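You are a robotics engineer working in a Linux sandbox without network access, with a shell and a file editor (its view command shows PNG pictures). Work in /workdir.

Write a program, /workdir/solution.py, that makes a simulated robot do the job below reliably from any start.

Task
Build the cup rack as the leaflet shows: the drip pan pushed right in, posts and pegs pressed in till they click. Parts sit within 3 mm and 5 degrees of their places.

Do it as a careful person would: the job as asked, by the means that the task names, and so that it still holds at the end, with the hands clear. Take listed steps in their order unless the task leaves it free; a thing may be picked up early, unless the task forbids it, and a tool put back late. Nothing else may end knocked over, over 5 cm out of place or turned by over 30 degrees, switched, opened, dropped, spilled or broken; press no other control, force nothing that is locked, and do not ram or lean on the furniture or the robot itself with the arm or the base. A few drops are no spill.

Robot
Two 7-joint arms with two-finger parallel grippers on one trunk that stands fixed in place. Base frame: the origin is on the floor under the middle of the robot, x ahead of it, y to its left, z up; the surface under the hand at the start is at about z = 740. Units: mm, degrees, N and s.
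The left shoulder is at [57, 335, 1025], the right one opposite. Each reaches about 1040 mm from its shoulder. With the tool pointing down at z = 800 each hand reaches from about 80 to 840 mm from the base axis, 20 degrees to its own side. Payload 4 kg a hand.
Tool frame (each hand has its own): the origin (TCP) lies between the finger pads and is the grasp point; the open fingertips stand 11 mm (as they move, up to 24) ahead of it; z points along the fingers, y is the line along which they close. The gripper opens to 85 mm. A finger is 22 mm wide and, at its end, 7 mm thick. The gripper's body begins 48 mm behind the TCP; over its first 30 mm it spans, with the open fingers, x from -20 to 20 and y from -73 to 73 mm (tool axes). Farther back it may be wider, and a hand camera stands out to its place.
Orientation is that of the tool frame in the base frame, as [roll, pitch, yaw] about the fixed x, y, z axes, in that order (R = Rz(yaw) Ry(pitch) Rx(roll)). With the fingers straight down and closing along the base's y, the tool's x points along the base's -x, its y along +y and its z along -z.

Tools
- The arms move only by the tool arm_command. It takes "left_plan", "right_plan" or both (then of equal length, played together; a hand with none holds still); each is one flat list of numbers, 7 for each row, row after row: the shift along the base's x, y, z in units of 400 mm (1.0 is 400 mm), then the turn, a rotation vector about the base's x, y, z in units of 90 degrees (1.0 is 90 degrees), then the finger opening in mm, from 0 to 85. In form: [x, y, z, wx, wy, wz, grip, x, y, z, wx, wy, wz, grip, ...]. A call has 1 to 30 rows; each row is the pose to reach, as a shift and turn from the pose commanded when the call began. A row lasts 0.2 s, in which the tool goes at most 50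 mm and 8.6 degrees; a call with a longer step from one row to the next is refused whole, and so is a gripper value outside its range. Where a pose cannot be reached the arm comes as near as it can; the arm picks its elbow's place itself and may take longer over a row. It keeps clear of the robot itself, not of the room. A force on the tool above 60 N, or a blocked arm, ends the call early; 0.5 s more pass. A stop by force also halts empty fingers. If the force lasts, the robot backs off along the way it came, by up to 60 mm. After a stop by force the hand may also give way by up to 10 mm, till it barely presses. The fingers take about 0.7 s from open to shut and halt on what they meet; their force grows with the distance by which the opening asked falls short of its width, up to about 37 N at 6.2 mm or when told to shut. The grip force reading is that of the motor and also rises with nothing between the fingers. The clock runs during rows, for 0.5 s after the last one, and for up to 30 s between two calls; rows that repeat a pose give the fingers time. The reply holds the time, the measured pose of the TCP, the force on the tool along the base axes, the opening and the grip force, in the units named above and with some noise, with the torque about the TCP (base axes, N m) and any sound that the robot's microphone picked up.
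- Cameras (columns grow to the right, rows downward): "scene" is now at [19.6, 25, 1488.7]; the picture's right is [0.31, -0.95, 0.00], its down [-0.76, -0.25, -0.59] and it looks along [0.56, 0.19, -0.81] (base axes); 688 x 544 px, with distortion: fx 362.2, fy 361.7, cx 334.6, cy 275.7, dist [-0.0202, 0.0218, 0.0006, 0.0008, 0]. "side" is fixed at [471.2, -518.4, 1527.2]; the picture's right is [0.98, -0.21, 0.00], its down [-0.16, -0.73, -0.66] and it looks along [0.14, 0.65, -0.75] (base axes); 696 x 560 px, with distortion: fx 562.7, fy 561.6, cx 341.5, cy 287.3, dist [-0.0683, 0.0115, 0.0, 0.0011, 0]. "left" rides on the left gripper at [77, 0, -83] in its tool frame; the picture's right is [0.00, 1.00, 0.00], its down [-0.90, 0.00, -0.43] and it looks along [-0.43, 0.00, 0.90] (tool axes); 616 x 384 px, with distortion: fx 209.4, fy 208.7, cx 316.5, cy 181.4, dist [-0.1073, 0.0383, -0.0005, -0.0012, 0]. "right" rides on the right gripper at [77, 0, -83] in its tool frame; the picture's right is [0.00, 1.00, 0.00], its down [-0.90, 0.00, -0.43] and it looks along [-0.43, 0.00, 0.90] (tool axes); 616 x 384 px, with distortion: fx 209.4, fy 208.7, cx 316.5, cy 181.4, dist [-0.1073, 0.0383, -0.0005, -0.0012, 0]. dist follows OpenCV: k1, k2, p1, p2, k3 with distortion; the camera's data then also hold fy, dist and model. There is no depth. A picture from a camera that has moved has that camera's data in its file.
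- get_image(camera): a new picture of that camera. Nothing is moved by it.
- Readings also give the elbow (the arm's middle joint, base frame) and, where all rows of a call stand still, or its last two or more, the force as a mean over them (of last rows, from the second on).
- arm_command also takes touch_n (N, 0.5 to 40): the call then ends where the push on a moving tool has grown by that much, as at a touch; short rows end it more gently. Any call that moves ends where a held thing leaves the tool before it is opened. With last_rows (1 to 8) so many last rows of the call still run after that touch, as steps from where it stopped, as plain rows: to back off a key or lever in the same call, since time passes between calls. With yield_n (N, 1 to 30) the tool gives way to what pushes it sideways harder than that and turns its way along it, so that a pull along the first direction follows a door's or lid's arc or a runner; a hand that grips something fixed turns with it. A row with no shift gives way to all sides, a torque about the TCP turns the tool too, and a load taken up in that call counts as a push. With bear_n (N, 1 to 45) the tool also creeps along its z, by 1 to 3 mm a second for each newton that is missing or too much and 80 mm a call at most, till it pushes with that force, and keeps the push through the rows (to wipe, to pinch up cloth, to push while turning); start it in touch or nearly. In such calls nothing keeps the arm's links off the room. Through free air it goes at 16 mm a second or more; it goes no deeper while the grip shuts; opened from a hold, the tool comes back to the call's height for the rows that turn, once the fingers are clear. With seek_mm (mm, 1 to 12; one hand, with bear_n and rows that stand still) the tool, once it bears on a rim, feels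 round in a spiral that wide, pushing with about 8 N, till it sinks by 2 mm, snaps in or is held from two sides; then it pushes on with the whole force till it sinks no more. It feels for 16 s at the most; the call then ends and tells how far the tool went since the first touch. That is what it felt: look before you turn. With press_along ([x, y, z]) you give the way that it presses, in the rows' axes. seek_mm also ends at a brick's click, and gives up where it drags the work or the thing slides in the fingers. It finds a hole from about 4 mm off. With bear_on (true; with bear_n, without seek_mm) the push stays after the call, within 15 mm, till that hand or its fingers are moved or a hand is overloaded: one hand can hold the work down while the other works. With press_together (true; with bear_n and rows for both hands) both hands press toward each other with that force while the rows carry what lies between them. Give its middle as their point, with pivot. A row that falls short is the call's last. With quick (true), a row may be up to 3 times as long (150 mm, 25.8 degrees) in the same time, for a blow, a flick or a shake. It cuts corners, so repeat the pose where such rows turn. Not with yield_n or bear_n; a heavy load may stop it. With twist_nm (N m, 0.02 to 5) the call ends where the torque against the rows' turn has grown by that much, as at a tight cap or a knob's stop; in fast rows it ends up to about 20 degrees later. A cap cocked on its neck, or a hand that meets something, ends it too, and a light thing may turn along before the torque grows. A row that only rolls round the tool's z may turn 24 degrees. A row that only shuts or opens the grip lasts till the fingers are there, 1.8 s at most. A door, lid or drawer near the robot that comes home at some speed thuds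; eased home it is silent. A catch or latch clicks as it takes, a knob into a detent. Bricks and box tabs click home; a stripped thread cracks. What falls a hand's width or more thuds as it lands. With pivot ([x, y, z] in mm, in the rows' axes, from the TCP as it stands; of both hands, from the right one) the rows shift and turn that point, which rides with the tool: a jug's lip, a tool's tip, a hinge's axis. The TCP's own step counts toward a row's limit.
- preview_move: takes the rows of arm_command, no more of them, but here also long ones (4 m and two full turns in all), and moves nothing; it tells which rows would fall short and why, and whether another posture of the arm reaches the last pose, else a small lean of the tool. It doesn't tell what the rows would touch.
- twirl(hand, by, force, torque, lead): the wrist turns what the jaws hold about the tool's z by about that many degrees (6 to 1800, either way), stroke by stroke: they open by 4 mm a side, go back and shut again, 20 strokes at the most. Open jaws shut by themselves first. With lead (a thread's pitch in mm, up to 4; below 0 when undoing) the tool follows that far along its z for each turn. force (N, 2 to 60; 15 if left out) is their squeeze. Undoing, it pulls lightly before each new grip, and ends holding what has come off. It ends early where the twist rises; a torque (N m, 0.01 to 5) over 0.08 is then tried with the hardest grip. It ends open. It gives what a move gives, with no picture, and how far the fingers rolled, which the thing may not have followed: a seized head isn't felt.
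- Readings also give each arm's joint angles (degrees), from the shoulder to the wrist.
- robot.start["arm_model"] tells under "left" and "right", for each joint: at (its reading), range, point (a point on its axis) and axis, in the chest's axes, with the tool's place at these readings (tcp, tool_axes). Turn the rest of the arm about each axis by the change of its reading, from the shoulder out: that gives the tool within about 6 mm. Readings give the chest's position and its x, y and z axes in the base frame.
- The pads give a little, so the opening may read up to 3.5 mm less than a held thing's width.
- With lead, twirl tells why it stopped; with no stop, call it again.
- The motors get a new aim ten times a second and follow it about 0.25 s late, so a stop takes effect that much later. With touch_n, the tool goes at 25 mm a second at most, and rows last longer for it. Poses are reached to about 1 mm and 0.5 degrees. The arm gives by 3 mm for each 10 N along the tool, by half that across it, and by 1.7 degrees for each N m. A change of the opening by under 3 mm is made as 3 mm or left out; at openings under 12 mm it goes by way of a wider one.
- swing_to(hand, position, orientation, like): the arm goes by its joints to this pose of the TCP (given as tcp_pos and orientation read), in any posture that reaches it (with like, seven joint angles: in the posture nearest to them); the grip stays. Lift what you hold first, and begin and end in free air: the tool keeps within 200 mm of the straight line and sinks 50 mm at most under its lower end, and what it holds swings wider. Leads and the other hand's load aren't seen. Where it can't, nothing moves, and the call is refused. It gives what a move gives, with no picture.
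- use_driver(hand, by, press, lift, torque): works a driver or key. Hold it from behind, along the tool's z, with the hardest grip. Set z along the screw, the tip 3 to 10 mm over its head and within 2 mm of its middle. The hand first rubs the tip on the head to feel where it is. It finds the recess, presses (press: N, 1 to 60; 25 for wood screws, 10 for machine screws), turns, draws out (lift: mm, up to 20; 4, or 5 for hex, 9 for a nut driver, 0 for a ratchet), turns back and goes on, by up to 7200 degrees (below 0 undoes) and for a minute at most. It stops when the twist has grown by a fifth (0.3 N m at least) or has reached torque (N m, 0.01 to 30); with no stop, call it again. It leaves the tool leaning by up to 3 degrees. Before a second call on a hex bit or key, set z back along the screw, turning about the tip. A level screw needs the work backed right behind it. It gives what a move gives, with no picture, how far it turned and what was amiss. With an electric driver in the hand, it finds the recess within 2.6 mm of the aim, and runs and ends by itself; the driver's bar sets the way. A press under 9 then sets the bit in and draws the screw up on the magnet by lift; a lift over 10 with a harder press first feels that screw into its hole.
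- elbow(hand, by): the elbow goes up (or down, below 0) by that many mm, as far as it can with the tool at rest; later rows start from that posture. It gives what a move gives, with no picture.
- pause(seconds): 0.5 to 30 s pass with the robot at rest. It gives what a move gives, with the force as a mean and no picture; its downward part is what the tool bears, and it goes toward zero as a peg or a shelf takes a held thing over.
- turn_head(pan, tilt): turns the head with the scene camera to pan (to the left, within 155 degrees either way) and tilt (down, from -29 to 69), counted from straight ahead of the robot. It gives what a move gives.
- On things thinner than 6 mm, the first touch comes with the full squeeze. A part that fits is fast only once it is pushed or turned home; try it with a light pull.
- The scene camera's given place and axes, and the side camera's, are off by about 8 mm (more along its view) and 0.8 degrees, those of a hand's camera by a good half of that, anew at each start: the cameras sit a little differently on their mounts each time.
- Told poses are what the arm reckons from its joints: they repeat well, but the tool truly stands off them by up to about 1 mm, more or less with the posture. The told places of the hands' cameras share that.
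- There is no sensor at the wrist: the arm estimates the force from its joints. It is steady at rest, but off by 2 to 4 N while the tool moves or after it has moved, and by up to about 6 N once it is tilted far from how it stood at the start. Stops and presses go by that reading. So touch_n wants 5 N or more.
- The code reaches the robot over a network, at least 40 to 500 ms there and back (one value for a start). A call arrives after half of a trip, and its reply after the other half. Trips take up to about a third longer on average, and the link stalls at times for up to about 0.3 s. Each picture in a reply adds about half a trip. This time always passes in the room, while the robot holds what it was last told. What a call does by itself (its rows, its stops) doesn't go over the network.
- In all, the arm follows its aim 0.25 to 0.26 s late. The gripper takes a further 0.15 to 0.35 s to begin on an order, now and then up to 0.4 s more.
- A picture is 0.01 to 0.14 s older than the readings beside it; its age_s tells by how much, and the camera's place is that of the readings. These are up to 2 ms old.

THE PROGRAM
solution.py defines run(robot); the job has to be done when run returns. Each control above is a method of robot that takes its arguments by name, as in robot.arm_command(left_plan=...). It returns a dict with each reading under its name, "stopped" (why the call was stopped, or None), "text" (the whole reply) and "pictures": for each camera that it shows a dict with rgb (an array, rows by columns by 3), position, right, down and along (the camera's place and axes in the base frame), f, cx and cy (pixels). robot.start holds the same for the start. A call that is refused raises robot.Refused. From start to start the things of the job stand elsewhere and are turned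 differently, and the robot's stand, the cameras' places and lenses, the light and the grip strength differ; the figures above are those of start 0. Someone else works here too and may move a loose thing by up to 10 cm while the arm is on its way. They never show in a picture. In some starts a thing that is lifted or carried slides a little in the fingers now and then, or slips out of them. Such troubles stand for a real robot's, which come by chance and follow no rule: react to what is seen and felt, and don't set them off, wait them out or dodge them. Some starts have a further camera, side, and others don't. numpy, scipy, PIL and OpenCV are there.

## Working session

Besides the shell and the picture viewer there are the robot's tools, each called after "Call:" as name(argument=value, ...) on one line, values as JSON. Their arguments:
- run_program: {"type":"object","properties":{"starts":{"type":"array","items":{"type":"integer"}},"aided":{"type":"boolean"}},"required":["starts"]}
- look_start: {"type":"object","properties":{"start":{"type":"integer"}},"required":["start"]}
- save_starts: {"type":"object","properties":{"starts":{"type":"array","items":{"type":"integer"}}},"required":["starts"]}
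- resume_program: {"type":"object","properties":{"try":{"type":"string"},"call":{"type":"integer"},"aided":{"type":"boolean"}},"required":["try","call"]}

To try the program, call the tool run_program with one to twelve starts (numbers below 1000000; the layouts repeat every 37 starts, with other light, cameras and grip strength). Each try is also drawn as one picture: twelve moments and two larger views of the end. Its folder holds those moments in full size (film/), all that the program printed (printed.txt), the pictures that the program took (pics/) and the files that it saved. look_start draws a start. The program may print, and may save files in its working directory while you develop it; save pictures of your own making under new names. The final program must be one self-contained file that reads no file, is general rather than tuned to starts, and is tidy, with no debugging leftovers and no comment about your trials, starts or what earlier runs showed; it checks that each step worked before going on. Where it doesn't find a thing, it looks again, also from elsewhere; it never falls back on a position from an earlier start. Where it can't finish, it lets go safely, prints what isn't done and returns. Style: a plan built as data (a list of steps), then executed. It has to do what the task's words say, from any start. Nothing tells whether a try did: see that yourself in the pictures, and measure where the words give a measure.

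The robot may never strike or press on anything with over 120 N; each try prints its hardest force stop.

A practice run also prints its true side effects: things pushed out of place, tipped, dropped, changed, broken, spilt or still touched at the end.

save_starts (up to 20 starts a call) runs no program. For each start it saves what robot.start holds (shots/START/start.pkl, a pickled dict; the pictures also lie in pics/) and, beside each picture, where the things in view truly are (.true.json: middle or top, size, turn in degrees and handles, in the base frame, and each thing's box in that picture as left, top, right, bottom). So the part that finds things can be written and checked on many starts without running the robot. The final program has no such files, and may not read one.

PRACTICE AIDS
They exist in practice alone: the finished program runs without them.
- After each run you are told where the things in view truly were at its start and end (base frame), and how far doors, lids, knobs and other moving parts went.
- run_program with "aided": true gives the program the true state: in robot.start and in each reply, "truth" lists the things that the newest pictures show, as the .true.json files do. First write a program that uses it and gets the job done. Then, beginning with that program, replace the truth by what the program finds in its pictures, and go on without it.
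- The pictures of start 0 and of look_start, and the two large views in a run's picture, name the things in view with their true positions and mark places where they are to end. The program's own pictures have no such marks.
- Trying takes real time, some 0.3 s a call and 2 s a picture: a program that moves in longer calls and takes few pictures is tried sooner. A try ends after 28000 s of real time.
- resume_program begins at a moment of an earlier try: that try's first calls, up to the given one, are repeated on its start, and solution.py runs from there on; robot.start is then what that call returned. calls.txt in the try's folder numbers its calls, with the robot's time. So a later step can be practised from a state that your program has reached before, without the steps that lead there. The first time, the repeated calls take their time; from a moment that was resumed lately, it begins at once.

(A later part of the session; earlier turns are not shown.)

View /workdir/v/a.png

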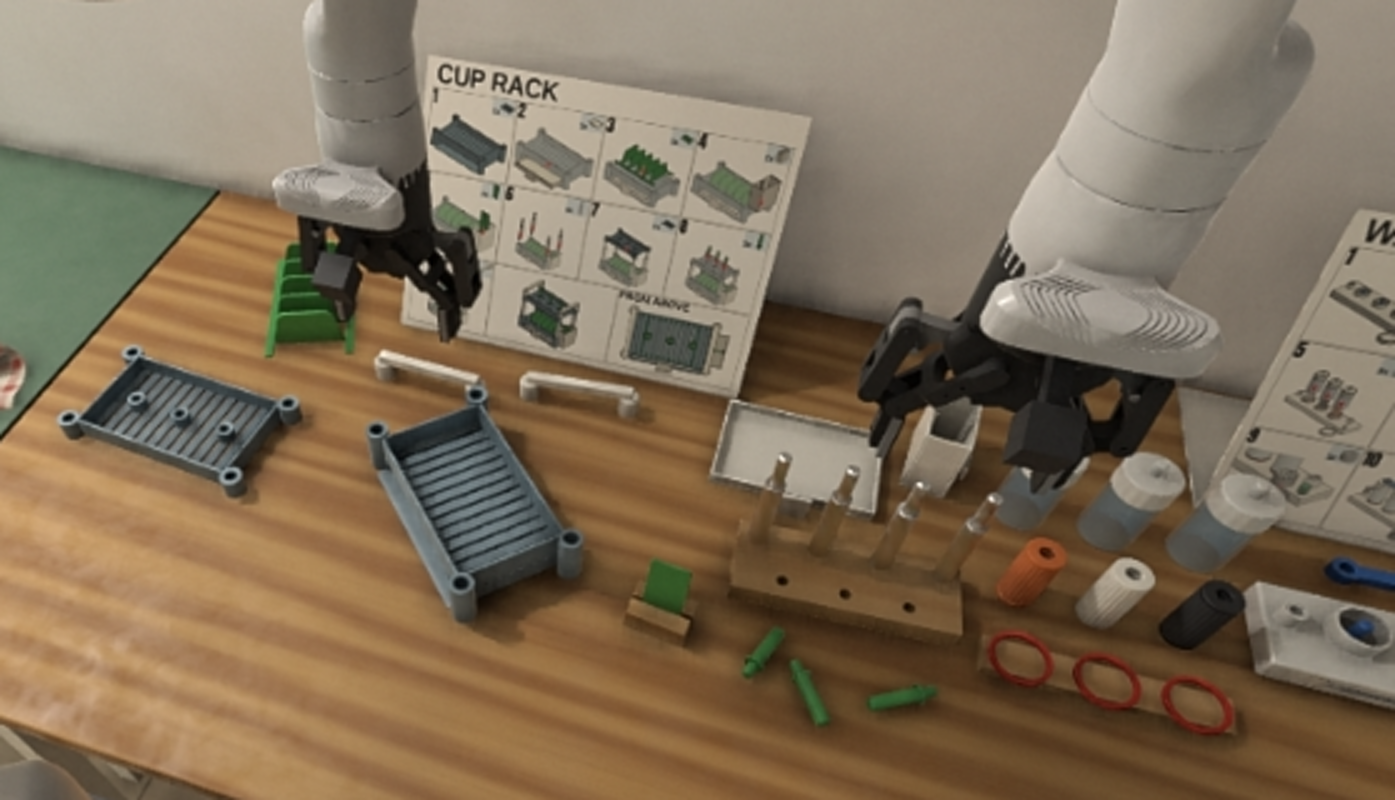

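View /workdir/v/b.png

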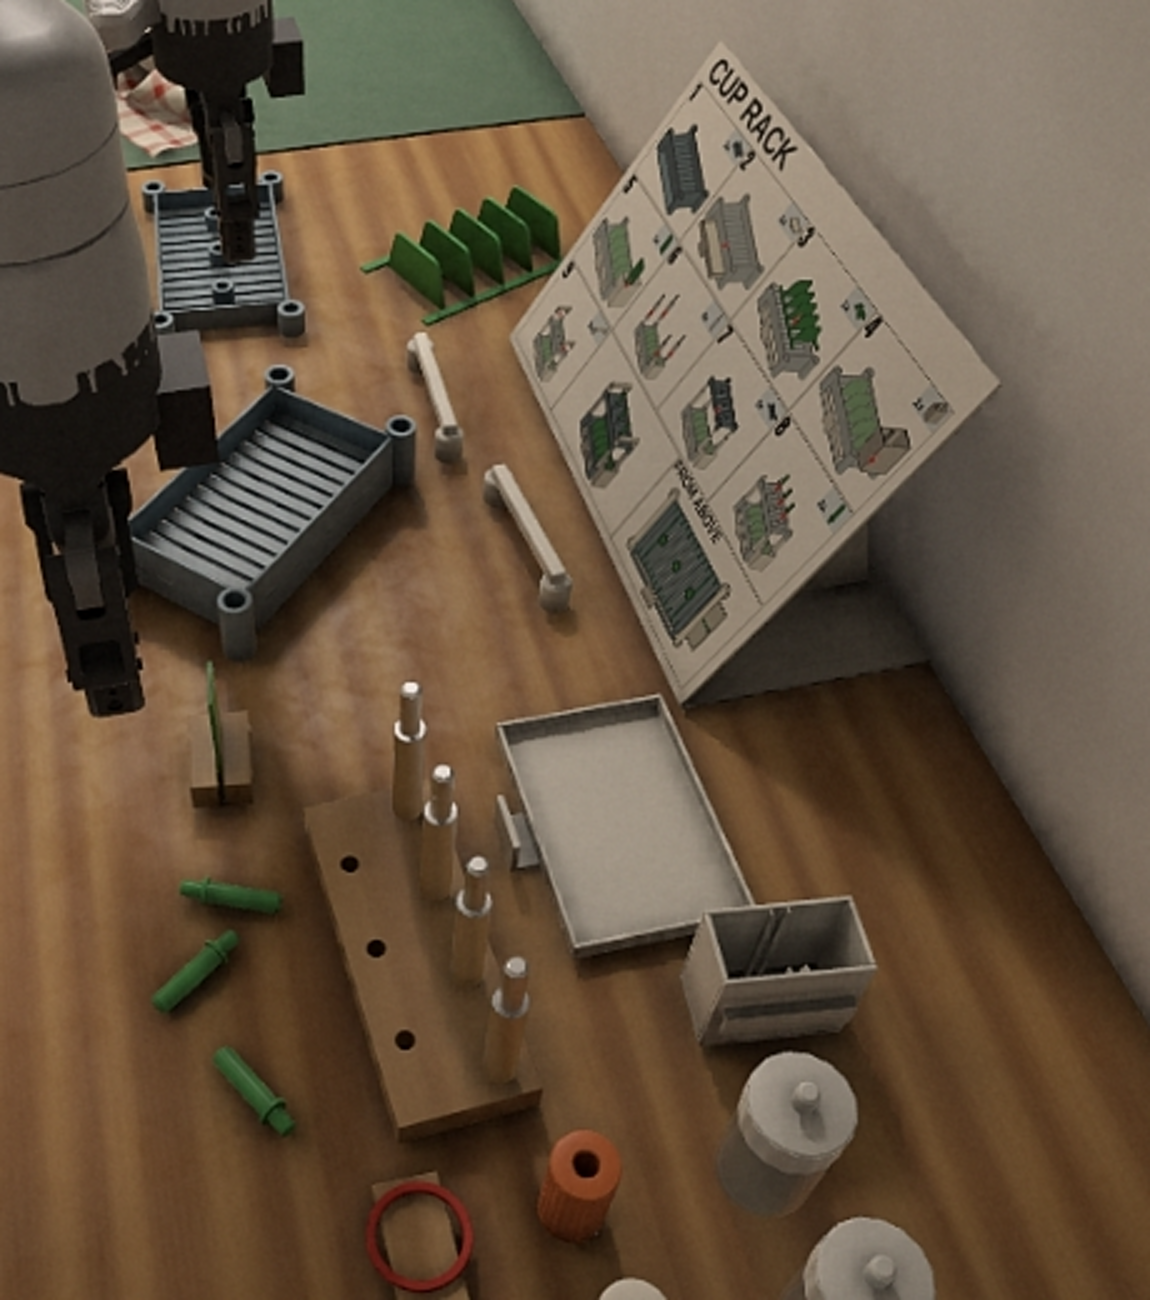

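View /workdir/v/c.png

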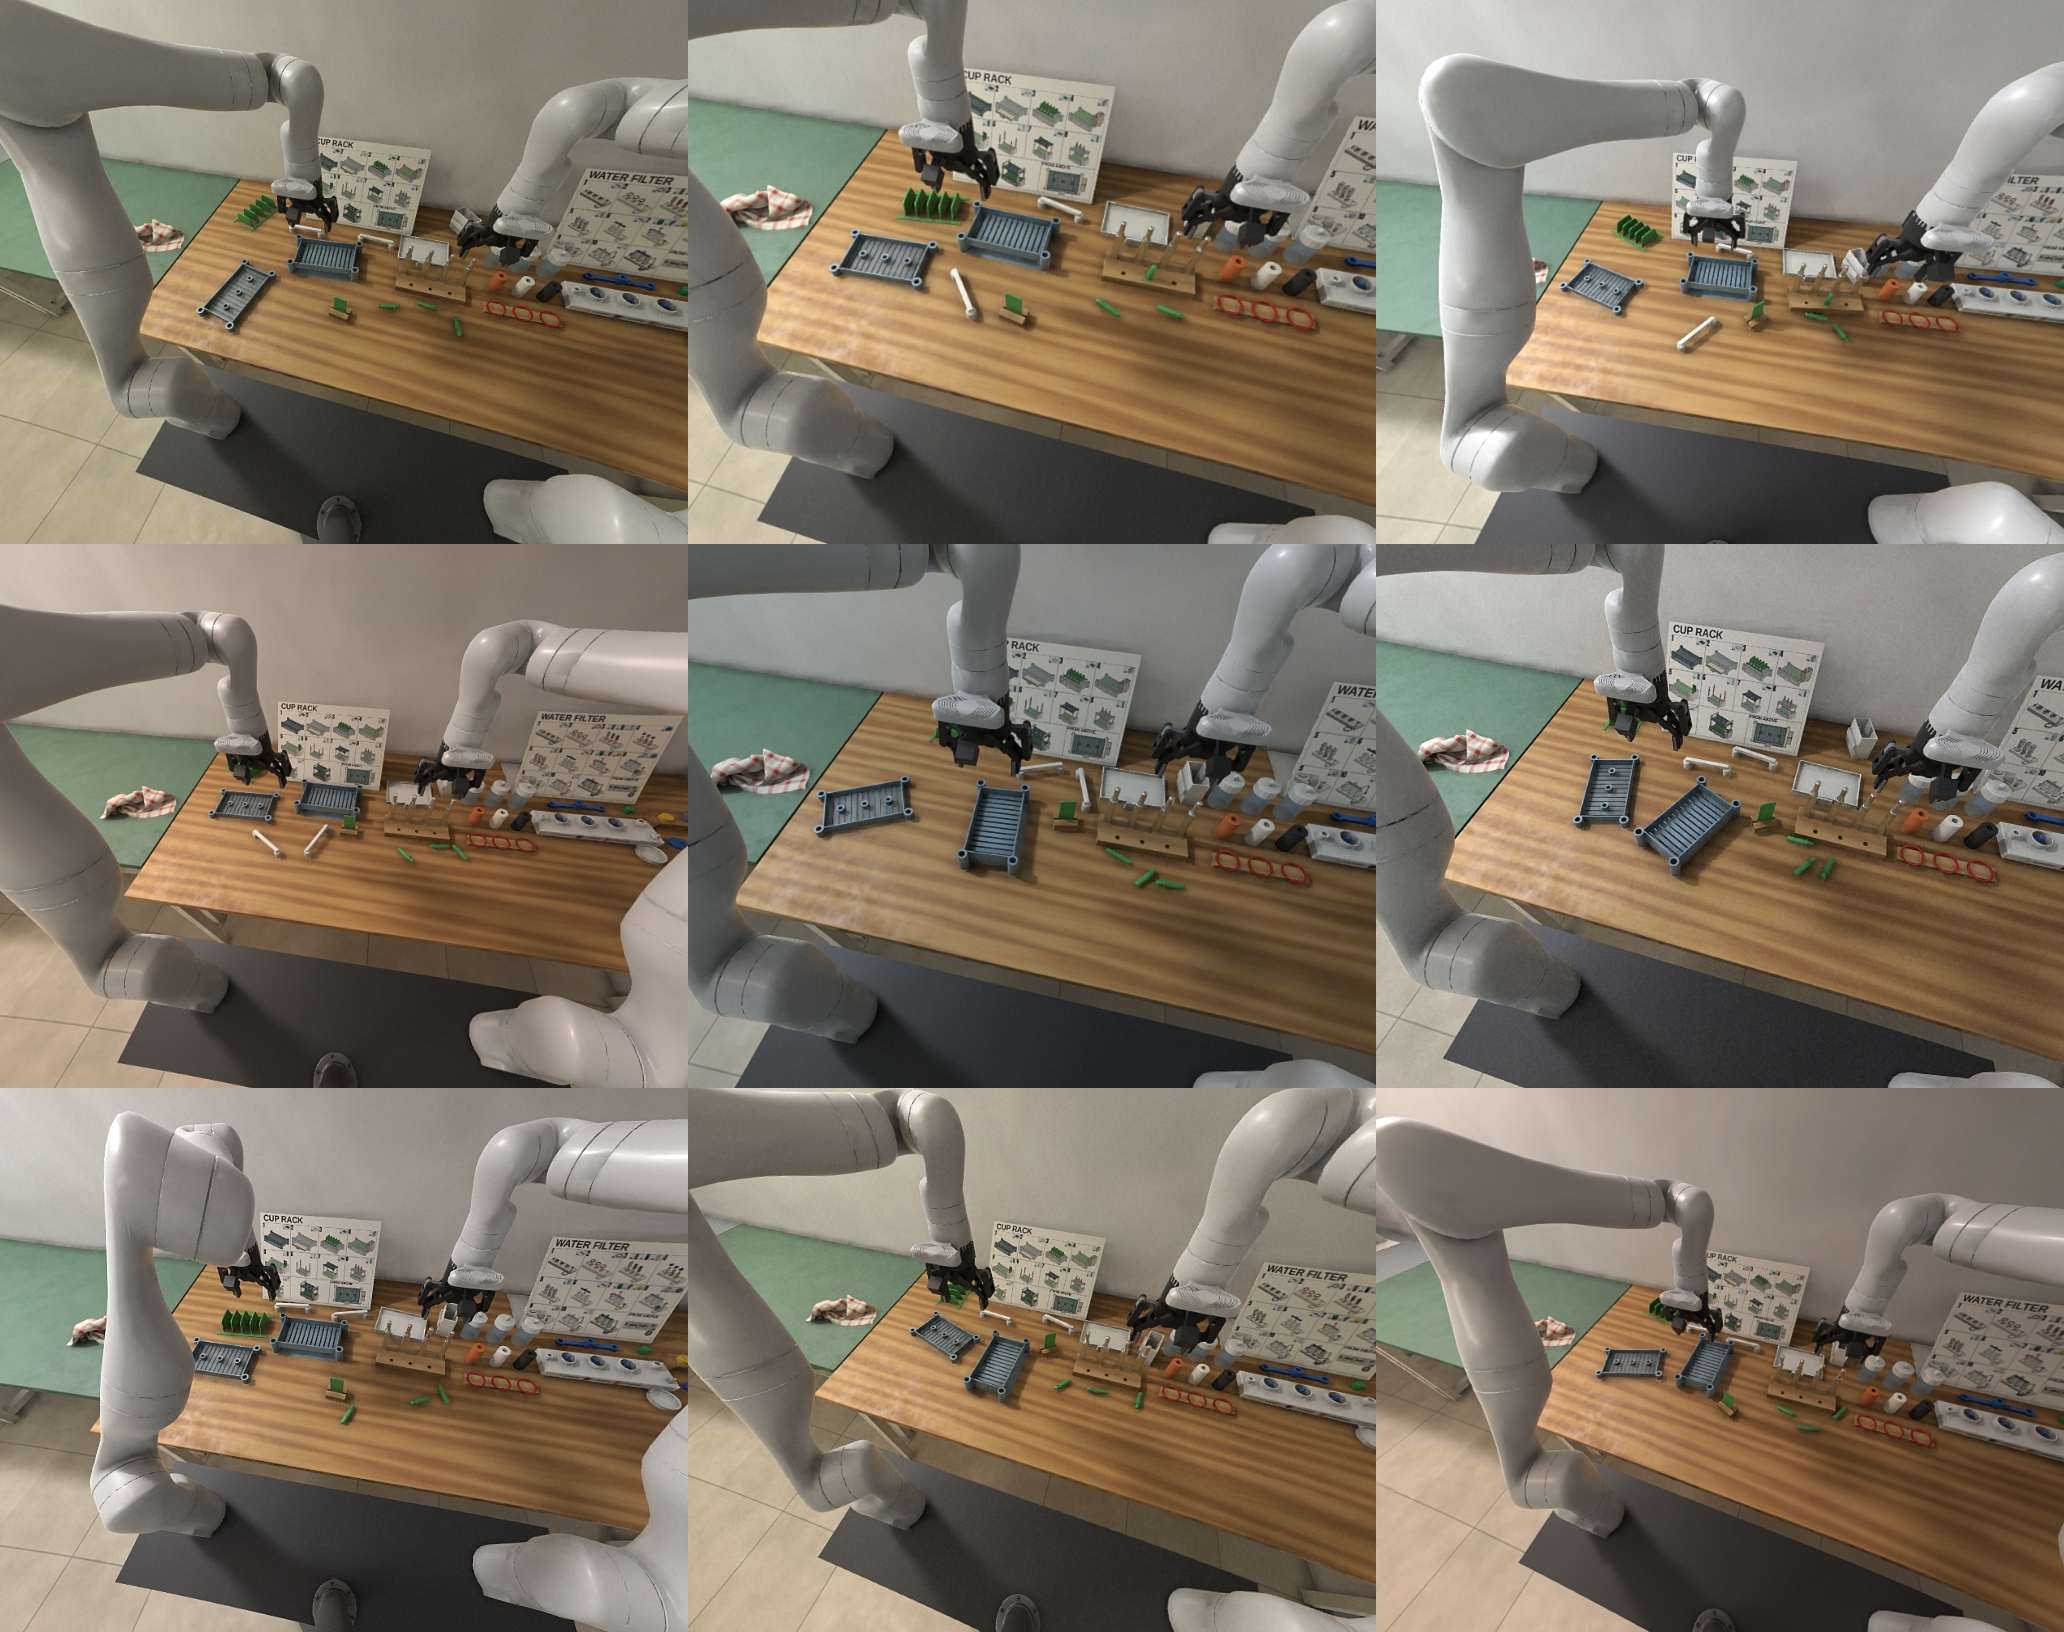

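```bash
cd /workdir; cat > tab.py <<'E'
import json,pickle,collections,glob,os
rows=collections.defaultdict(list)
for s in range(40):
    seen={}
    for c in ['scene','side','left','right']:
        f=f'shots/{s}/pics/000_{c}.true.json'
        if not os.path.exists(f): continue
        for t in json.load(open(f))['things']:
            seen[(t['name'],tuple(t.get('centre',[0])))]=t
    for t in seen.values(): rows[t['name']].append((s,t))
for n,l in rows.items():
    print('==',n, set(tuple(t['size']) for s,t in l), set(k for s,t in l for k in t))
    if n=='rack post': print(set((t['tilt'],t['centre'][2]) for s,t in l), len(l)); continue
    print('; '.join(f"{s}:({t['centre'][0]:.0f},{t['centre'][1]:.0f},{t['centre'][2]:.0f}) y{t['yaw']:.0f}"+(f" t{t['tilt']}" if t['tilt'] else '') for s,t in l))
for s in range(40):
    st=pickle.load(open(f'shots/{s}/start.pkl','rb'))
    p=st['pictures']
    print(s,st['left_tcp_pos'],st['right_tcp_pos'],st['chest position'],st['head pan, tilt'],p['scene']['f'],p['left']['f'],p['left']['rgb'].shape,list(p))
E
python3 tab.py
```

```text
== cup rack base {(240.0, 140.0, 56.0)} {'foot_top_z', 'size', 'yaw', 'centre', 'tilt', 'box', 'name'}
0:(553,250,768) y-135; 1:(600,213,768) y-85; 2:(611,203,768) y-92; 3:(617,81,768) y-90; 4:(699,129,768) y-92; 5:(513,169,768) y4; 6:(480,190,768) y153; 7:(619,195,768) y-90; 8:(528,260,768) y-3; 9:(594,253,768) y-2; 10:(522,247,768) y-140; 11:(559,194,768) y-143; 12:(576,195,768) y-14; 13:(515,151,768) y-178; 14:(714,255,768) y-97; 15:(612,201,768) y-91; 16:(640,139,768) y-91; 17:(432,177,768) y-170; 18:(576,133,768) y-3; 19:(544,203,768) y56; 20:(533,282,768) y-94; 21:(612,227,768) y-100; 22:(576,142,768) y41; 23:(447,250,768) y-115; 24:(579,215,768) y90; 25:(496,228,768) y-47; 26:(582,147,768) y-104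; 27:(629,205,768) y-91; 28:(546,196,768) y-36; 29:(474,268,768) y-7; 30:(449,153,768) y125; 31:(407,238,768) y171; 32:(529,187,768) y-155; 33:(534,194,768) y-144; 34:(511,134,768) y-154; 35:(474,-3,768) y46; 36:(624,283,768) y-89; 37:(553,250,768) y-135; 38:(600,213,768) y-85; 39:(611,203,768) y-92
== drip pan {(173.0, 138.0, 30.0)} {'foot_top_z', 'size', 'yaw', 'centre', 'tilt', 'box', 'name'}
0:(724,-65,755) y-90; 1:(724,-115,755) y-90; 2:(740,-113,755) y-92; 3:(724,-215,755) y-90; 4:(782,-171,755) y-89; 5:(724,-165,755) y-90; 6:(712,-130,755) y-93; 7:(740,-109,755) y-99; 8:(774,-65,755) y-90; 9:(724,-65,755) y-90; 10:(712,-56,755) y-90; 11:(724,-115,755) y-90; 12:(724,-115,755) y-90; 13:(765,-120,755) y-92; 14:(790,-93,755) y1; 15:(724,-115,755) y-90; 16:(713,-138,755) y-89; 17:(822,-119,755) y-87; 18:(700,-228,755) y-91; 19:(722,-107,755) y-91; 20:(749,-76,755) y8; 21:(682,-94,755) y-96; 22:(786,-188,755) y-95; 23:(770,-127,755) y147; 24:(809,-124,755) y-86; 25:(773,-126,755) y-89; 26:(761,-149,755) y179; 27:(724,-115,755) y-90; 28:(843,-150,755) y7; 29:(750,-53,755) y-87; 30:(737,-246,755) y-105; 31:(760,-117,755) y-96; 32:(745,-120,755) y-86; 33:(701,-111,755) y-93; 34:(820,-200,755) y-96; 35:(736,-348,755) y-14; 36:(838,-38,755) y-180; 37:(724,-65,755) y-90; 38:(724,-115,755) y-90; 39:(740,-113,755) y-92
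== saucer comb {(189.0, 107.0, 46.0)} {'foot_top_z', 'size', 'yaw', 'centre', 'tilt', 'box', 'name'}
0:(807,556,763) y22; 1:(780,559,763) y161; 2:(677,448,763) y96; 3:(804,427,763) y-119; 4:(867,525,763) y-119; 5:(877,392,763) y176; 6:(856,511,763) y-179; 7:(658,446,763) y-87; 8:(853,579,763) y-179; 9:(838,529,763) y-103; 10:(825,574,763) y32; 11:(817,559,763) y-44; 12:(833,546,763) y-95; 13:(733,580,763) y89; 14:(848,587,763) y2; 15:(801,532,763) y-1; 16:(768,478,763) y145; 17:(813,532,763) y32; 18:(815,460,763) y82; 19:(676,593,763) y-72; 20:(870,566,763) y180; 21:(760,565,763) y49; 22:(817,507,763) y44; 23:(720,631,763) y-143; 24:(895,522,763) y179; 25:(841,578,763) y-122; 26:(754,492,763) y171; 27:(871,473,763) y-173; 28:(809,538,763) y-68; 29:(771,489,763) y-89; 30:(774,464,763) y-81; 31:(828,522,763) y-1; 32:(686,555,763) y-73; 33:(794,510,763) y-72; 34:(826,480,763) y141; 35:(820,334,763) y71; 36:(745,674,763) y81; 37:(807,556,763) y22; 38:(780,559,763) y161; 39:(677,448,763) y96
== chopstick holder {(54.0, 86.0, 80.0)} {'foot_top_z', 'size', 'yaw', 'centre', 'tilt', 'box', 'name'}
0:(775,-207,780) y83; 1:(878,-246,780) y-50; 2:(789,-265,780) y-92; 3:(712,-361,780) y-68; 4:(841,-312,780) y-83; 5:(756,-312,780) y-85; 6:(891,-203,780) y-75; 7:(764,-262,780) y-102; 8:(743,-213,780) y-105; 9:(813,-198,780) y-94; 10:(738,-199,780) y-96; 11:(724,-261,780) y-106; 12:(760,-250,780) y-94; 13:(796,-266,780) y-101; 14:(744,-218,780) y-92; 15:(888,-155,780) y94; 16:(740,-318,780) y88; 17:(635,-180,780) y-109; 18:(931,-209,780) y27; 19:(774,-266,780) y-79; 20:(834,-235,780) y-76; 21:(832,-171,780) y-87; 22:(482,-265,780) y168; 23:(374,-49,780) y21; 24:(758,-262,780) y-90; 25:(721,-272,780) y-87; 26:(726,-308,780) y-124; 27:(721,-276,780) y-87; 28:(672,-269,780) y-86; 29:(785,-219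,780) y-96; 30:(445,-208,780) y132; 31:(713,-263,780) y-86; 32:(712,-266,780) y-90; 33:(865,-290,780) y59; 34:(400,-122,780) y49; 35:(689,-121,780) y-172; 36:(731,-175,780) y-89; 37:(775,-207,780) y83; 38:(878,-246,780) y-50; 39:(789,-265,780) y-92
== divider {(39.0, 3.0, 90.0)} {'foot_top_z', 'size', 'yaw', 'centre', 'tilt', 'box', 'name'}
0:(488,34,789) y-97; 1:(411,115,789) y-100; 2:(398,135,789) y-101; 3:(481,-43,789) y-51; 4:(575,40,789) y-93; 5:(573,3,789) y-78; 6:(543,14,789) y-61; 7:(426,74,789) y-95; 8:(653,118,789) y-54; 9:(453,128,789) y-117; 10:(498,70,789) y-91; 11:(476,19,789) y-91; 12:(549,46,789) y-107; 13:(647,8,789) y-102; 14:(600,82,789) y-89; 15:(555,27,789) y-70; 16:(426,28,789) y-71; 17:(561,22,789) y-76; 18:(543,-95,789) y-91; 19:(584,17,789) y-92; 20:(652,150,789) y-94; 21:(556,14,789) y-113; 22:(584,-35,789) y-90; 23:(630,181,789) y-88; 24:(688,4,789) y-75; 25:(509,26,789) y-81; 26:(476,-54,789) y-96; 27:(424,142,789) y-81; 28:(534,15,789) y-90; 29:(562,98,789) y-107; 30:(494,-51,789) y-71; 31:(511,43,789) y-78; 32:(498,16,789) y-59; 33:(534,15,789) y-90; 34:(590,-53,789) y-103; 35:(534,-185,789) y-90; 36:(488,172,789) y-83; 37:(488,34,789) y-97; 38:(411,115,789) y-100; 39:(398,135,789) y-101
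== upper tier {(239.0, 139.0, 24.0)} {'foot_top_z', 'size', 'yaw', 'centre', 'tilt', 'box', 'name'}
0:(572,607,752) y85; 1:(400,452,752) y168; 2:(473,494,752) y93; 3:(536,460,752) y73; 4:(643,445,752) y91; 5:(509,520,752) y117; 6:(538,436,752) y-165; 7:(488,470,752) y90; 8:(602,504,752) y71; 9:(522,518,752) y-72; 10:(502,599,752) y-47; 11:(527,513,752) y57; 12:(539,450,752) y-57; 13:(512,412,752) y107; 14:(591,555,752) y-34; 15:(541,538,752) y71; 16:(489,460,752) y-154; 17:(538,486,752) y56; 18:(561,421,752) y36; 19:(402,512,752) y129; 20:(569,555,752) y-3; 21:(501,477,752) y1; 22:(562,488,752) y-63; 23:(469,534,752) y89; 24:(559,487,752) y-141; 25:(632,548,752) y93; 26:(490,457,752) y65; 27:(547,521,752) y65; 28:(537,491,752) y-107; 29:(588,591,752) y73; 30:(516,448,752) y-21; 31:(534,525,752) y82; 32:(418,438,752) y-14; 33:(466,478,752) y19; 34:(453,423,752) y-56; 35:(499,277,752) y-85; 36:(464,583,752) y67; 37:(572,607,752) y85; 38:(400,452,752) y168; 39:(473,494,752) y93
== carrying bar {(23.0, 139.0, 34.0)} {'foot_top_z', 'size', 'yaw', 'centre', 'tilt', 'box', 'name'}
0:(718,361,757) y178; 0:(746,188,757) y5; 1:(722,327,757) y180; 1:(731,58,757) y176; 2:(423,267,757) y128; 2:(745,95,757) y164; 3:(410,121,757) y-130; 3:(749,45,757) y-11; 4:(485,311,757) y-34; 4:(521,143,757) y-114; 5:(733,96,757) y23; 5:(691,-30,757) y105; 6:(686,202,757) y-179; 6:(755,81,757) y170; 7:(758,295,757) y-174; 7:(753,75,757) y16; 8:(748,355,757) y-6; 8:(786,114,757) y-17; 9:(763,332,757) y179; 9:(744,156,757) y-179; 10:(771,344,757) y175; 10:(707,179,757) y-170; 11:(736,268,757) y-179; 11:(735,106,757) y171; 12:(749,276,757) y177; 12:(752,74,757) y176; 13:(703,141,757) y2; 13:(756,305,757) y-25; 14:(466,269,757) y-65; 14:(727,37,757) y85; 15:(440,265,757) y110; 15:(743,173,757) y-11; 16:(761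,159,757) y-175; 16:(421,235,757) y108; 17:(731,221,757) y160; 17:(679,35,757) y-167; 18:(746,229,757) y-179; 18:(486,0,757) y-63; 19:(711,306,757) y172; 19:(726,140,757) y167; 20:(742,434,757) y178; 20:(711,266,757) y-151; 21:(734,250,757) y0; 21:(432,130,757) y-76; 22:(793,193,757) y-177; 22:(692,-34,757) y75; 23:(693,370,757) y82; 23:(665,73,757) y-83; 24:(686,136,757) y179; 24:(784,172,757) y-162; 25:(707,243,757) y169; 25:(669,55,757) y175; 26:(737,292,757) y177; 26:(724,94,757) y-174; 27:(431,298,757) y90; 27:(755,269,757) y170; 28:(719,262,757) y176; 28:(642,19,757) y-81; 29:(687,231,757) y80; 29:(695,124,757) y-39; 30:(678,205,757) y151; 30:(620,-61,757) y-93; 31:(649,165,757) y28; 31:(750,168,757) y176; 32:(698,232,757) y-179; 32:(747,152,757) y174; 33:(742,287,757) y163; 33:(724,126,757) y-159; 34:(717,210,757) y-142; 34:(734,13,757) y-10; 35:(622,317,757) y-174; 35:(652,105,757) y-10; 36:(749,436,757) y10; 36:(454,350,757) y130; 37:(718,361,757) y178; 37:(746,188,757) y5; 38:(722,327,757) y180; 38:(731,58,757) y176; 39:(423,267,757) y128; 39:(745,95,757) y164
== rack post {(19.0, 19.0, 144.0)} {'foot_top_z', 'size', 'yaw', 'centre', 'tilt', 'box', 'name'}
{(0, 816.0)} 160
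== cup peg {(18.0, 18.0, 64.0)} {'foot_top_z', 'size', 'yaw', 'centre', 'tilt', 'box', 'name'}
0:(479,-68,748) y54 t93; 0:(451,-114,748) y139 t93; 0:(473,-195,748) y-166 t93; 1:(473,-27,748) y175 t93; 1:(504,-144,748) y154 t93; 1:(455,-233,748) y-95 t93; 2:(471,-72,748) y170 t93; 2:(564,-155,782) y90; 2:(494,-213,748) y0 t93; 3:(519,-223,748) y-170 t93; 3:(559,-252,782) y95; 3:(473,-289,748) y102 t93; 4:(505,-153,748) y118 t93; 4:(555,-266,748) y-157 t93; 4:(539,-331,748) y-67 t93; 5:(503,-138,748) y172 t93; 5:(458,-203,748) y-147 t93; 5:(452,-259,748) y-162 t93; 6:(516,-83,748) y13 t93; 6:(450,-102,748) y-143 t93; 6:(459,-154,748) y56 t93; 7:(366,32,748) y-129 t93; 7:(445,-174,748) y-138 t93; 7:(478,-244,748) y-82 t93; 8:(526,39,748) y35 t93; 8:(537,-72,748) y-155 t93; 8:(540,-200,748) y-85 t93; 9:(506,-57,748) y153 t93; 9:(467,-127,748) y172 t93; 9:(555,-216,748) y-138 t93; 10:(439,-5,748) y61 t93; 10:(470,-51,748) y70 t93; 10:(475,-189,748) y-46 t93; 11:(513,-89,748) y169 t93; 11:(486,-199,748) y105 t93; 11:(556,-277,748) y-98 t93; 12:(480,6,748) y-103 t93; 12:(484,-104,748) y162 t93; 12:(500,-206,748) y179 t93; 13:(498,-92,748) y-148 t93; 13:(577,-190,748) y-162 t93; 13:(501,-198,748) y163 t93; 14:(525,0,748) y58 t93; 14:(493,-102,748) y169 t93; 14:(465,-138,748) y157 t93; 15:(502,-96,748) y-173 t93; 15:(567,-163,782) y92; 15:(482,-245,748) y-130 t93; 16:(464,-148,748) y-144 t93; 16:(511,-172,748) y170 t93; 16:(521,-329,748) y-140 t93; 17:(390,-101,748) y-154 t93; 17:(450,-141,748) y-42 t93; 17:(458,-188,748) y-165 t93; 18:(458,-123,748) y-103 t93; 18:(450,-211,748) y152 t93; 18:(455,-326,748) y170 t93; 19:(490,-52,748) y168 t93; 19:(501,-147,748) y-134 t93; 19:(553,-275,748) y-95 t93; 20:(465,-69,748) y148 t93; 20:(473,-124,748) y-130 t93; 20:(464,-207,748) y-54 t93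; 21:(466,11,748) y151 t93; 21:(437,-142,748) y-165 t93; 21:(446,-251,748) y-107 t93; 22:(501,-155,748) y142 t93; 22:(595,-190,782) y90; 22:(602,-350,748) y-153 t93; 23:(377,36,748) y126 t93; 23:(541,-100,782) y88; 23:(547,-238,748) y46 t93; 24:(613,-97,782) y90; 24:(480,-130,748) y-128 t93; 24:(507,-244,748) y111 t93; 25:(478,-92,748) y87 t93; 25:(439,-164,748) y148 t93; 25:(478,-189,748) y-155 t93; 26:(533,-126,748) y-172 t93; 26:(527,-206,748) y174 t93; 26:(487,-302,748) y123 t93; 27:(469,-87,748) y-97 t93; 27:(503,-128,748) y165 t93; 27:(444,-156,748) y44 t93; 28:(472,-81,748) y39 t93; 28:(511,-158,748) y-175 t93; 28:(540,-264,748) y-125 t93; 29:(509,-27,748) y-155 t93; 29:(557,-80,748) y142 t93; 29:(488,-111,748) y-151 t93; 30:(479,-110,748) y49 t93; 30:(490,-230,748) y-78 t93; 30:(560,-332,782) y93; 31:(472,-14,748) y126 t93; 31:(450,-128,748) y-127 t93; 31:(509,-175,748) y158 t93; 32:(442,-55,748) y-122 t93; 32:(466,-99,748) y120 t93; 32:(496,-210,748) y138 t93; 33:(448,-121,748) y-149 t93; 33:(510,-134,748) y158 t93; 33:(461,-217,748) y-179 t93; 34:(498,-88,748) y132 t93; 34:(600,-218,782) y90; 34:(543,-257,748) y8 t93; 35:(490,-280,748) y51 t93; 35:(513,-382,748) y166 t93; 35:(552,-489,748) y95 t93; 36:(509,29,748) y-163 t93; 36:(521,-52,748) y113 t93; 36:(537,-120,748) y-151 t93; 37:(479,-68,748) y54 t93; 37:(451,-114,748) y139 t93; 37:(472,-195,748) y-166 t93; 38:(473,-27,748) y175 t93; 38:(504,-144,748) y154 t93; 38:(455,-233,748) y-95 t93; 39:(471,-72,748) y170 t93; 39:(564,-155,782) y90; 39:(494,-213,748) y0 t93
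== post block {(216.0, 84.0, 24.0)} {'foot_top_z', 'size', 'yaw', 'centre', 'tilt', 'box', 'name'}
0:(582,-129,752) y-87; 1:(582,-145,752) y-92; 2:(588,-155,752) y-90; 4:(619,-190,752) y-90; 5:(569,-190,752) y-90; 6:(565,-174,752) y-91; 7:(588,-143,752) y-94; 8:(619,-90,752) y-90; 9:(587,-89,752) y-89; 10:(572,-122,752) y-85; 12:(580,-179,752) y-86; 14:(545,-128,752) y-122; 15:(591,-162,752) y-88; 17:(521,-140,752) y-93; 19:(580,-140,752) y-87; 20:(583,-110,752) y-97; 21:(529,-182,752) y-98; 22:(619,-190,752) y-90; 24:(637,-157,752) y-90; 25:(569,-140,752) y-90; 27:(558,-158,752) y-109; 28:(569,-140,752) y-90; 30:(581,-270,752) y-87; 31:(591,-161,752) y-86; 32:(575,-173,752) y-84; 35:(569,-340,752) y-90; 37:(582,-129,752) y-87; 39:(588,-155,752) y-90
== slotted block {(60.0, 40.0, 24.0)} {'foot_top_z', 'size', 'yaw', 'centre', 'tilt', 'box', 'name'}
3:(481,-43,752) y-51; 11:(476,19,752) y-91; 16:(426,28,752) y-71; 18:(543,-95,752) y-91; 26:(476,-54,752) y-96; 29:(562,98,752) y-107; 33:(534,15,752) y-90; 34:(590,-53,752) y-103; 38:(411,115,752) y-100
== sealing ring {(55.0, 55.0, 5.0)} {'foot_top_z', 'size', 'yaw', 'centre', 'tilt', 'box', 'name'}
13:(594,-345,754) y90; 23:(525,-454,754) y88
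== water filter base {(360.0, 166.0, 48.0)} {'foot_top_z', 'size', 'yaw', 'centre', 'tilt', 'box', 'name'}
36:(614,-635,764) y-90
0 [553.1, 306.7, 993.8] [443.9, -119.7, 1087.5] [-0.1, 0.1, 1024.9] [18.3, 53.7] 362.2 209.4 (384, 616, 3) ['scene', 'right', 'left', 'side']
1 [498.3, 216.8, 1009.9] [502.1, -207.4, 1000.3] [-0.0, -0.0, 1024.8] [15.1, 54.0] 271.2 209.4 (384, 616, 3) ['scene', 'right', 'left', 'side']
2 [481.3, 252.1, 1030.1] [502.0, -208.5, 1005.8] [0.1, -0.1, 1024.9] [14.8, 56.1] 364.0 209.4 (384, 616, 3) ['scene', 'right', 'left', 'side']
3 [536.2, 89.7, 993.9] [454.3, -297.8, 1036.9] [-0.2, -0.0, 1024.9] [8.2, 50.5] 283.4 209.4 (384, 616, 3) ['scene', 'right', 'left', 'side']
4 [481.5, 251.6, 1047.9] [511.5, -183.6, 1036.2] [0.1, -0.1, 1024.8] [8.4, 51.4] 268.2 209.4 (384, 616, 3) ['scene', 'right', 'left', 'side']
5 [434.3, 151.8, 1061.3] [509.8, -188.7, 1038.9] [0.0, -0.1, 1024.9] [12.0, 53.7] 359.2 209.4 (384, 616, 3) ['scene', 'right', 'left', 'side']
6 [482.7, 249.6, 1026.1] [498.7, -215.6, 1007.8] [-0.1, 0.0, 1025.0] [16.1, 55.8] 346.9 209.4 (384, 616, 3) ['scene', 'right', 'left', 'side']
7 [545.0, 310.2, 999.9] [517.4, -165.2, 1025.7] [0.2, -0.1, 1024.8] [9.6, 55.2] 277.1 209.4 (384, 616, 3) ['scene', 'right', 'left', 'side']
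8 [457.6, 293.3, 1082.7] [440.7, -130.8, 1099.4] [0.1, 0.0, 1024.8] [17.7, 52.3] 273.7 209.4 (384, 616, 3) ['scene', 'right', 'left', 'side']
9 [486.3, 240.9, 1012.5] [529.5, -120.5, 1015.5] [0.0, -0.2, 1024.8] [19.5, 49.4] 265.7 209.4 (384, 616, 3) ['scene', 'right', 'left', 'side']
10 [473.4, 266.9, 1039.8] [536.7, -84.9, 1002.6] [-0.1, 0.0, 1024.9] [21.3, 47.2] 294.9 209.4 (384, 616, 3) ['scene', 'right', 'left', 'side']
11 [486.5, 243.9, 1003.7] [421.4, -183.4, 1092.2] [0.1, -0.2, 1024.7] [16.0, 53.8] 318.8 209.4 (384, 616, 3) ['scene', 'right', 'left', 'side']
12 [487.5, 239.4, 1059.2] [525.9, -136.6, 997.1] [-0.1, -0.2, 1024.7] [14.0, 52.5] 310.8 209.4 (384, 616, 3) ['scene', 'right', 'left', 'side']
13 [411.4, 205.5, 1090.0] [480.2, -253.3, 1020.3] [-0.1, -0.1, 1024.8] [10.7, 52.4] 299.7 209.4 (384, 616, 3) ['scene', 'right', 'left', 'side']
14 [462.7, 284.0, 1089.6] [531.4, -114.0, 991.5] [0.0, 0.1, 1024.8] [23.2, 61.2] 287.5 209.4 (384, 616, 3) ['scene', 'right', 'left', 'side']
15 [461.0, 287.6, 1080.7] [506.2, -197.5, 1044.0] [0.1, -0.1, 1024.7] [19.9, 53.3] 289.0 209.4 (384, 616, 3) ['scene', 'right', 'left', 'side']
16 [510.3, 187.1, 1001.6] [464.5, -282.5, 1081.8] [0.0, -0.1, 1024.8] [14.0, 52.7] 295.2 209.4 (384, 616, 3) ['scene', 'right', 'left', 'side']
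17 [481.7, 250.6, 1041.1] [509.5, -189.2, 1037.1] [0.1, -0.2, 1024.8] [18.7, 59.2] 342.5 209.4 (384, 616, 3) ['scene', 'right', 'left', 'side']
18 [421.2, 184.6, 1067.3] [509.7, -187.3, 1011.8] [0.2, 0.1, 1024.8] [5.3, 43.0] 349.1 209.4 (384, 616, 3) ['scene', 'right', 'left', 'side']
19 [475.0, 264.7, 1075.8] [504.8, -201.2, 1009.8] [0.1, -0.1, 1024.6] [16.3, 55.0] 295.4 209.4 (384, 616, 3) ['scene', 'right', 'left', 'side']
20 [463.4, 284.3, 1017.5] [517.3, -166.5, 995.2] [0.2, -0.1, 1024.8] [11.7, 48.0] 315.3 209.4 (384, 616, 3) ['scene', 'right', 'left', 'side']
21 [492.8, 228.8, 1040.5] [440.0, -133.2, 1067.5] [-0.2, 0.0, 1024.9] [9.2, 61.0] 308.1 209.4 (384, 616, 3) ['scene', 'right', 'left', 'side']
22 [518.2, 163.2, 1024.8] [509.3, -190.0, 1026.3] [-0.1, -0.2, 1024.9] [11.5, 48.1] 274.0 209.4 (384, 616, 3) ['scene', 'right', 'left', 'side']
23 [543.3, 408.3, 998.0] [478.2, -555.4, 1002.7] [-0.0, 0.2, 1025.0] [14.4, 47.2] 303.4 209.4 (384, 616, 3) ['scene', 'right', 'left', 'side']
24 [427.7, 169.8, 1067.3] [505.7, -198.8, 1027.8] [0.0, 0.0, 1024.7] [15.9, 51.2] 363.8 209.4 (384, 616, 3) ['scene', 'right', 'left', 'side']
25 [417.8, 193.2, 1080.9] [499.1, -216.0, 1016.8] [0.0, 0.1, 1024.8] [7.9, 48.6] 264.6 209.4 (384, 616, 3) ['scene', 'right', 'left', 'side']
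26 [510.6, 186.2, 1015.4] [420.0, -187.0, 1072.1] [0.0, 0.1, 1025.0] [10.4, 44.8] 354.8 209.4 (384, 616, 3) ['scene', 'right', 'left', 'side']
27 [503.7, 204.0, 1013.4] [527.7, -128.8, 1026.3] [0.2, 0.1, 1024.7] [13.8, 53.0] 318.2 209.4 (384, 616, 3) ['scene', 'right', 'left', 'side']
28 [426.0, 173.0, 1073.3] [441.6, -128.1, 1085.1] [0.1, -0.0, 1025.0] [14.8, 51.5] 334.8 209.4 (384, 616, 3) ['scene', 'right', 'left', 'side']
29 [484.7, 245.4, 1029.7] [437.8, -140.5, 1081.7] [-0.0, 0.0, 1024.8] [17.1, 51.4] 300.9 209.4 (384, 616, 3) ['scene', 'right', 'left', 'side']
30 [500.7, 210.0, 1059.2] [507.3, -270.2, 1032.2] [0.0, 0.0, 1024.7] [11.6, 56.8] 331.5 209.4 (384, 616, 3) ['scene', 'right', 'left', 'side']
31 [468.9, 274.7, 1020.9] [509.6, -189.3, 1016.5] [-0.1, 0.1, 1024.8] [14.1, 48.0] 309.8 209.4 (384, 616, 3) ['scene', 'right', 'left', 'side']
32 [484.5, 247.2, 1018.2] [514.9, -173.2, 1029.8] [-0.1, 0.1, 1024.8] [15.2, 52.8] 280.8 209.4 (384, 616, 3) ['scene', 'right', 'left', 'side']
33 [508.0, 193.3, 1047.7] [444.4, -118.1, 1079.9] [-0.1, -0.0, 1024.6] [15.4, 53.2] 301.4 209.4 (384, 616, 3) ['scene', 'right', 'left', 'side']
34 [505.2, 199.9, 1012.1] [521.8, -150.8, 1000.6] [-0.1, -0.2, 1025.1] [9.8, 53.1] 265.6 209.4 (384, 616, 3) ['scene', 'right', 'left', 'side']
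35 [443.6, 121.0, 1049.2] [506.4, -302.6, 1019.3] [-0.1, -0.1, 1025.0] [-8.2, 50.5] 268.4 209.4 (384, 616, 3) ['scene', 'right', 'left', 'side']
36 [503.1, 301.9, 1087.3] [465.8, -576.2, 1009.0] [0.0, -0.0, 1024.9] [24.3, 46.3] 290.4 209.4 (384, 616, 3) ['scene', 'right', 'left', 'side']
37 [542.2, 314.3, 995.2] [449.3, -98.2, 1097.6] [0.1, -0.1, 1024.7] [23.0, 51.0] 265.9 209.4 (384, 616, 3) ['scene', 'right', 'left', 'side']
38 [423.0, 180.6, 1087.1] [423.0, -180.7, 1077.8] [-0.2, 0.2, 1024.9] [9.9, 47.9] 299.6 209.4 (384, 616, 3) ['scene', 'right', 'left', 'side']
39 [502.2, 207.0, 1013.8] [500.9, -211.4, 1020.7] [-0.2, -0.1, 1024.9] [11.8, 49.6] 316.3 209.4 (384, 616, 3) ['scene', 'right', 'left', 'side']
```

```bash
cd /workdir; cat > lib0.py <<'E'
import numpy as np, cv2, pickle
from scipy.spatial.transform import Rotation as Rot

def rpy(o): return Rot.from_euler('xyz', o, degrees=True).as_matrix()
def rz(a): return Rot.from_euler('z', a, degrees=True).as_matrix()
def ry(a): return Rot.from_euler('y', a, degrees=True).as_matrix()
def rx(a): return Rot.from_euler('x', a, degrees=True).as_matrix()
DOWN = np.diag([-1., 1., -1.])
CAM_P = np.array([77., 0, -83.])
CAM_R = np.array([[0,1,0],[-0.903,0,-0.43],[-0.43,0,0.903]]).T

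class Arm:
    def __init__(s, robot, name):
        s.robot, s.name = robot, name
        s.last = robot.start
        s.p = np.array(s.last[name+'_tcp_pos'], float); s.R = rpy(s.last[name+'_orientation'])
        s.g = min(85, s.last[name+'_opening'])
    def meas(s):
        return np.array(s.last[s.name+'_tcp_pos'], float), rpy(s.last[s.name+'_orientation'])
    def move(s, p=None, R=None, g=None, step=40, astep=8, hold=0, **kw):
        p = s.p if p is None else np.array(p, float); R = s.R if R is None else R; g = s.g if g is None else g
        while True:
            d = p - s.p; w = Rot.from_matrix(R @ s.R.T).as_rotvec(degrees=True)
            n = int(max(1, np.ceil(np.linalg.norm(d)/step), np.ceil(np.linalg.norm(w)/astep)))
            m = min(n, 30-hold)
            rows = [[*(d*k/n/400), *(w*k/n/90), g] for k in range(1, m+1)]
            rows += [rows[-1]]*(hold if m == n else 0)
            s.last = s.robot.arm_command(**{s.name+'_plan': [float(v) for r in rows for v in r]}, **kw)
            s.p = s.p + d*m/n; s.R = Rot.from_rotvec(w*m/n, degrees=True).as_matrix() @ s.R; s.g = g
            if s.last['stopped']:
                print('STOP', s.last['stopped']); s.p, s.R = s.meas(); break
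            if m == n: break
        mp, mR = s.meas()
        e = np.linalg.norm(mp - s.p)
        if e > 2: print('  off by', (mp-s.p).round(1), s.last['text'][-300:])
        return s.last
    def cam_pose(s, pos, along, down_hint):
        a = np.array(along, float); a /= np.linalg.norm(a)
        d = np.array(down_hint, float); d -= a*(d@a); d /= np.linalg.norm(d)
        C = np.c_[np.cross(d, a), d, a]
        R = Rot.from_matrix(C @ CAM_R.T).as_matrix()
        return np.array(pos) - R @ CAM_P, R
E
cat > prog.py <<'E'
def run(robot):
    L, Rr = Arm(robot, 'left'), Arm(robot, 'right')
    print([k for k in dir(robot) if not k.startswith('_')])
    r = L.move(L.p + [0, 0, 30])
    print(r['text']); print(r.keys(), r['pictures'].keys())
    r = robot.get_image(camera='left'); print(r['text']); print(r.keys(), r['pictures'].keys())
    print({k: v for k, v in r['pictures']['left'].items() if k != 'rgb'})
    r = robot.preview_move(left_plan=[0.5,0,0,0,0,0,85, 1.5,0,0,0,0,0,85]); print(r)
    Rr.move([400, -400, 1100])
    L.move([600, 280, 1050])
    for pitch in (-20, -40, -60):
        L.move([650, 280, 1050], ry(pitch) @ DOWN)
        print(L.last['text'])
        robot.get_image(camera='left')
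    robot.get_image(camera='side'); robot.get_image(camera='scene')
E
cat lib0.py prog.py > solution.py
```

```text
(no output)
```

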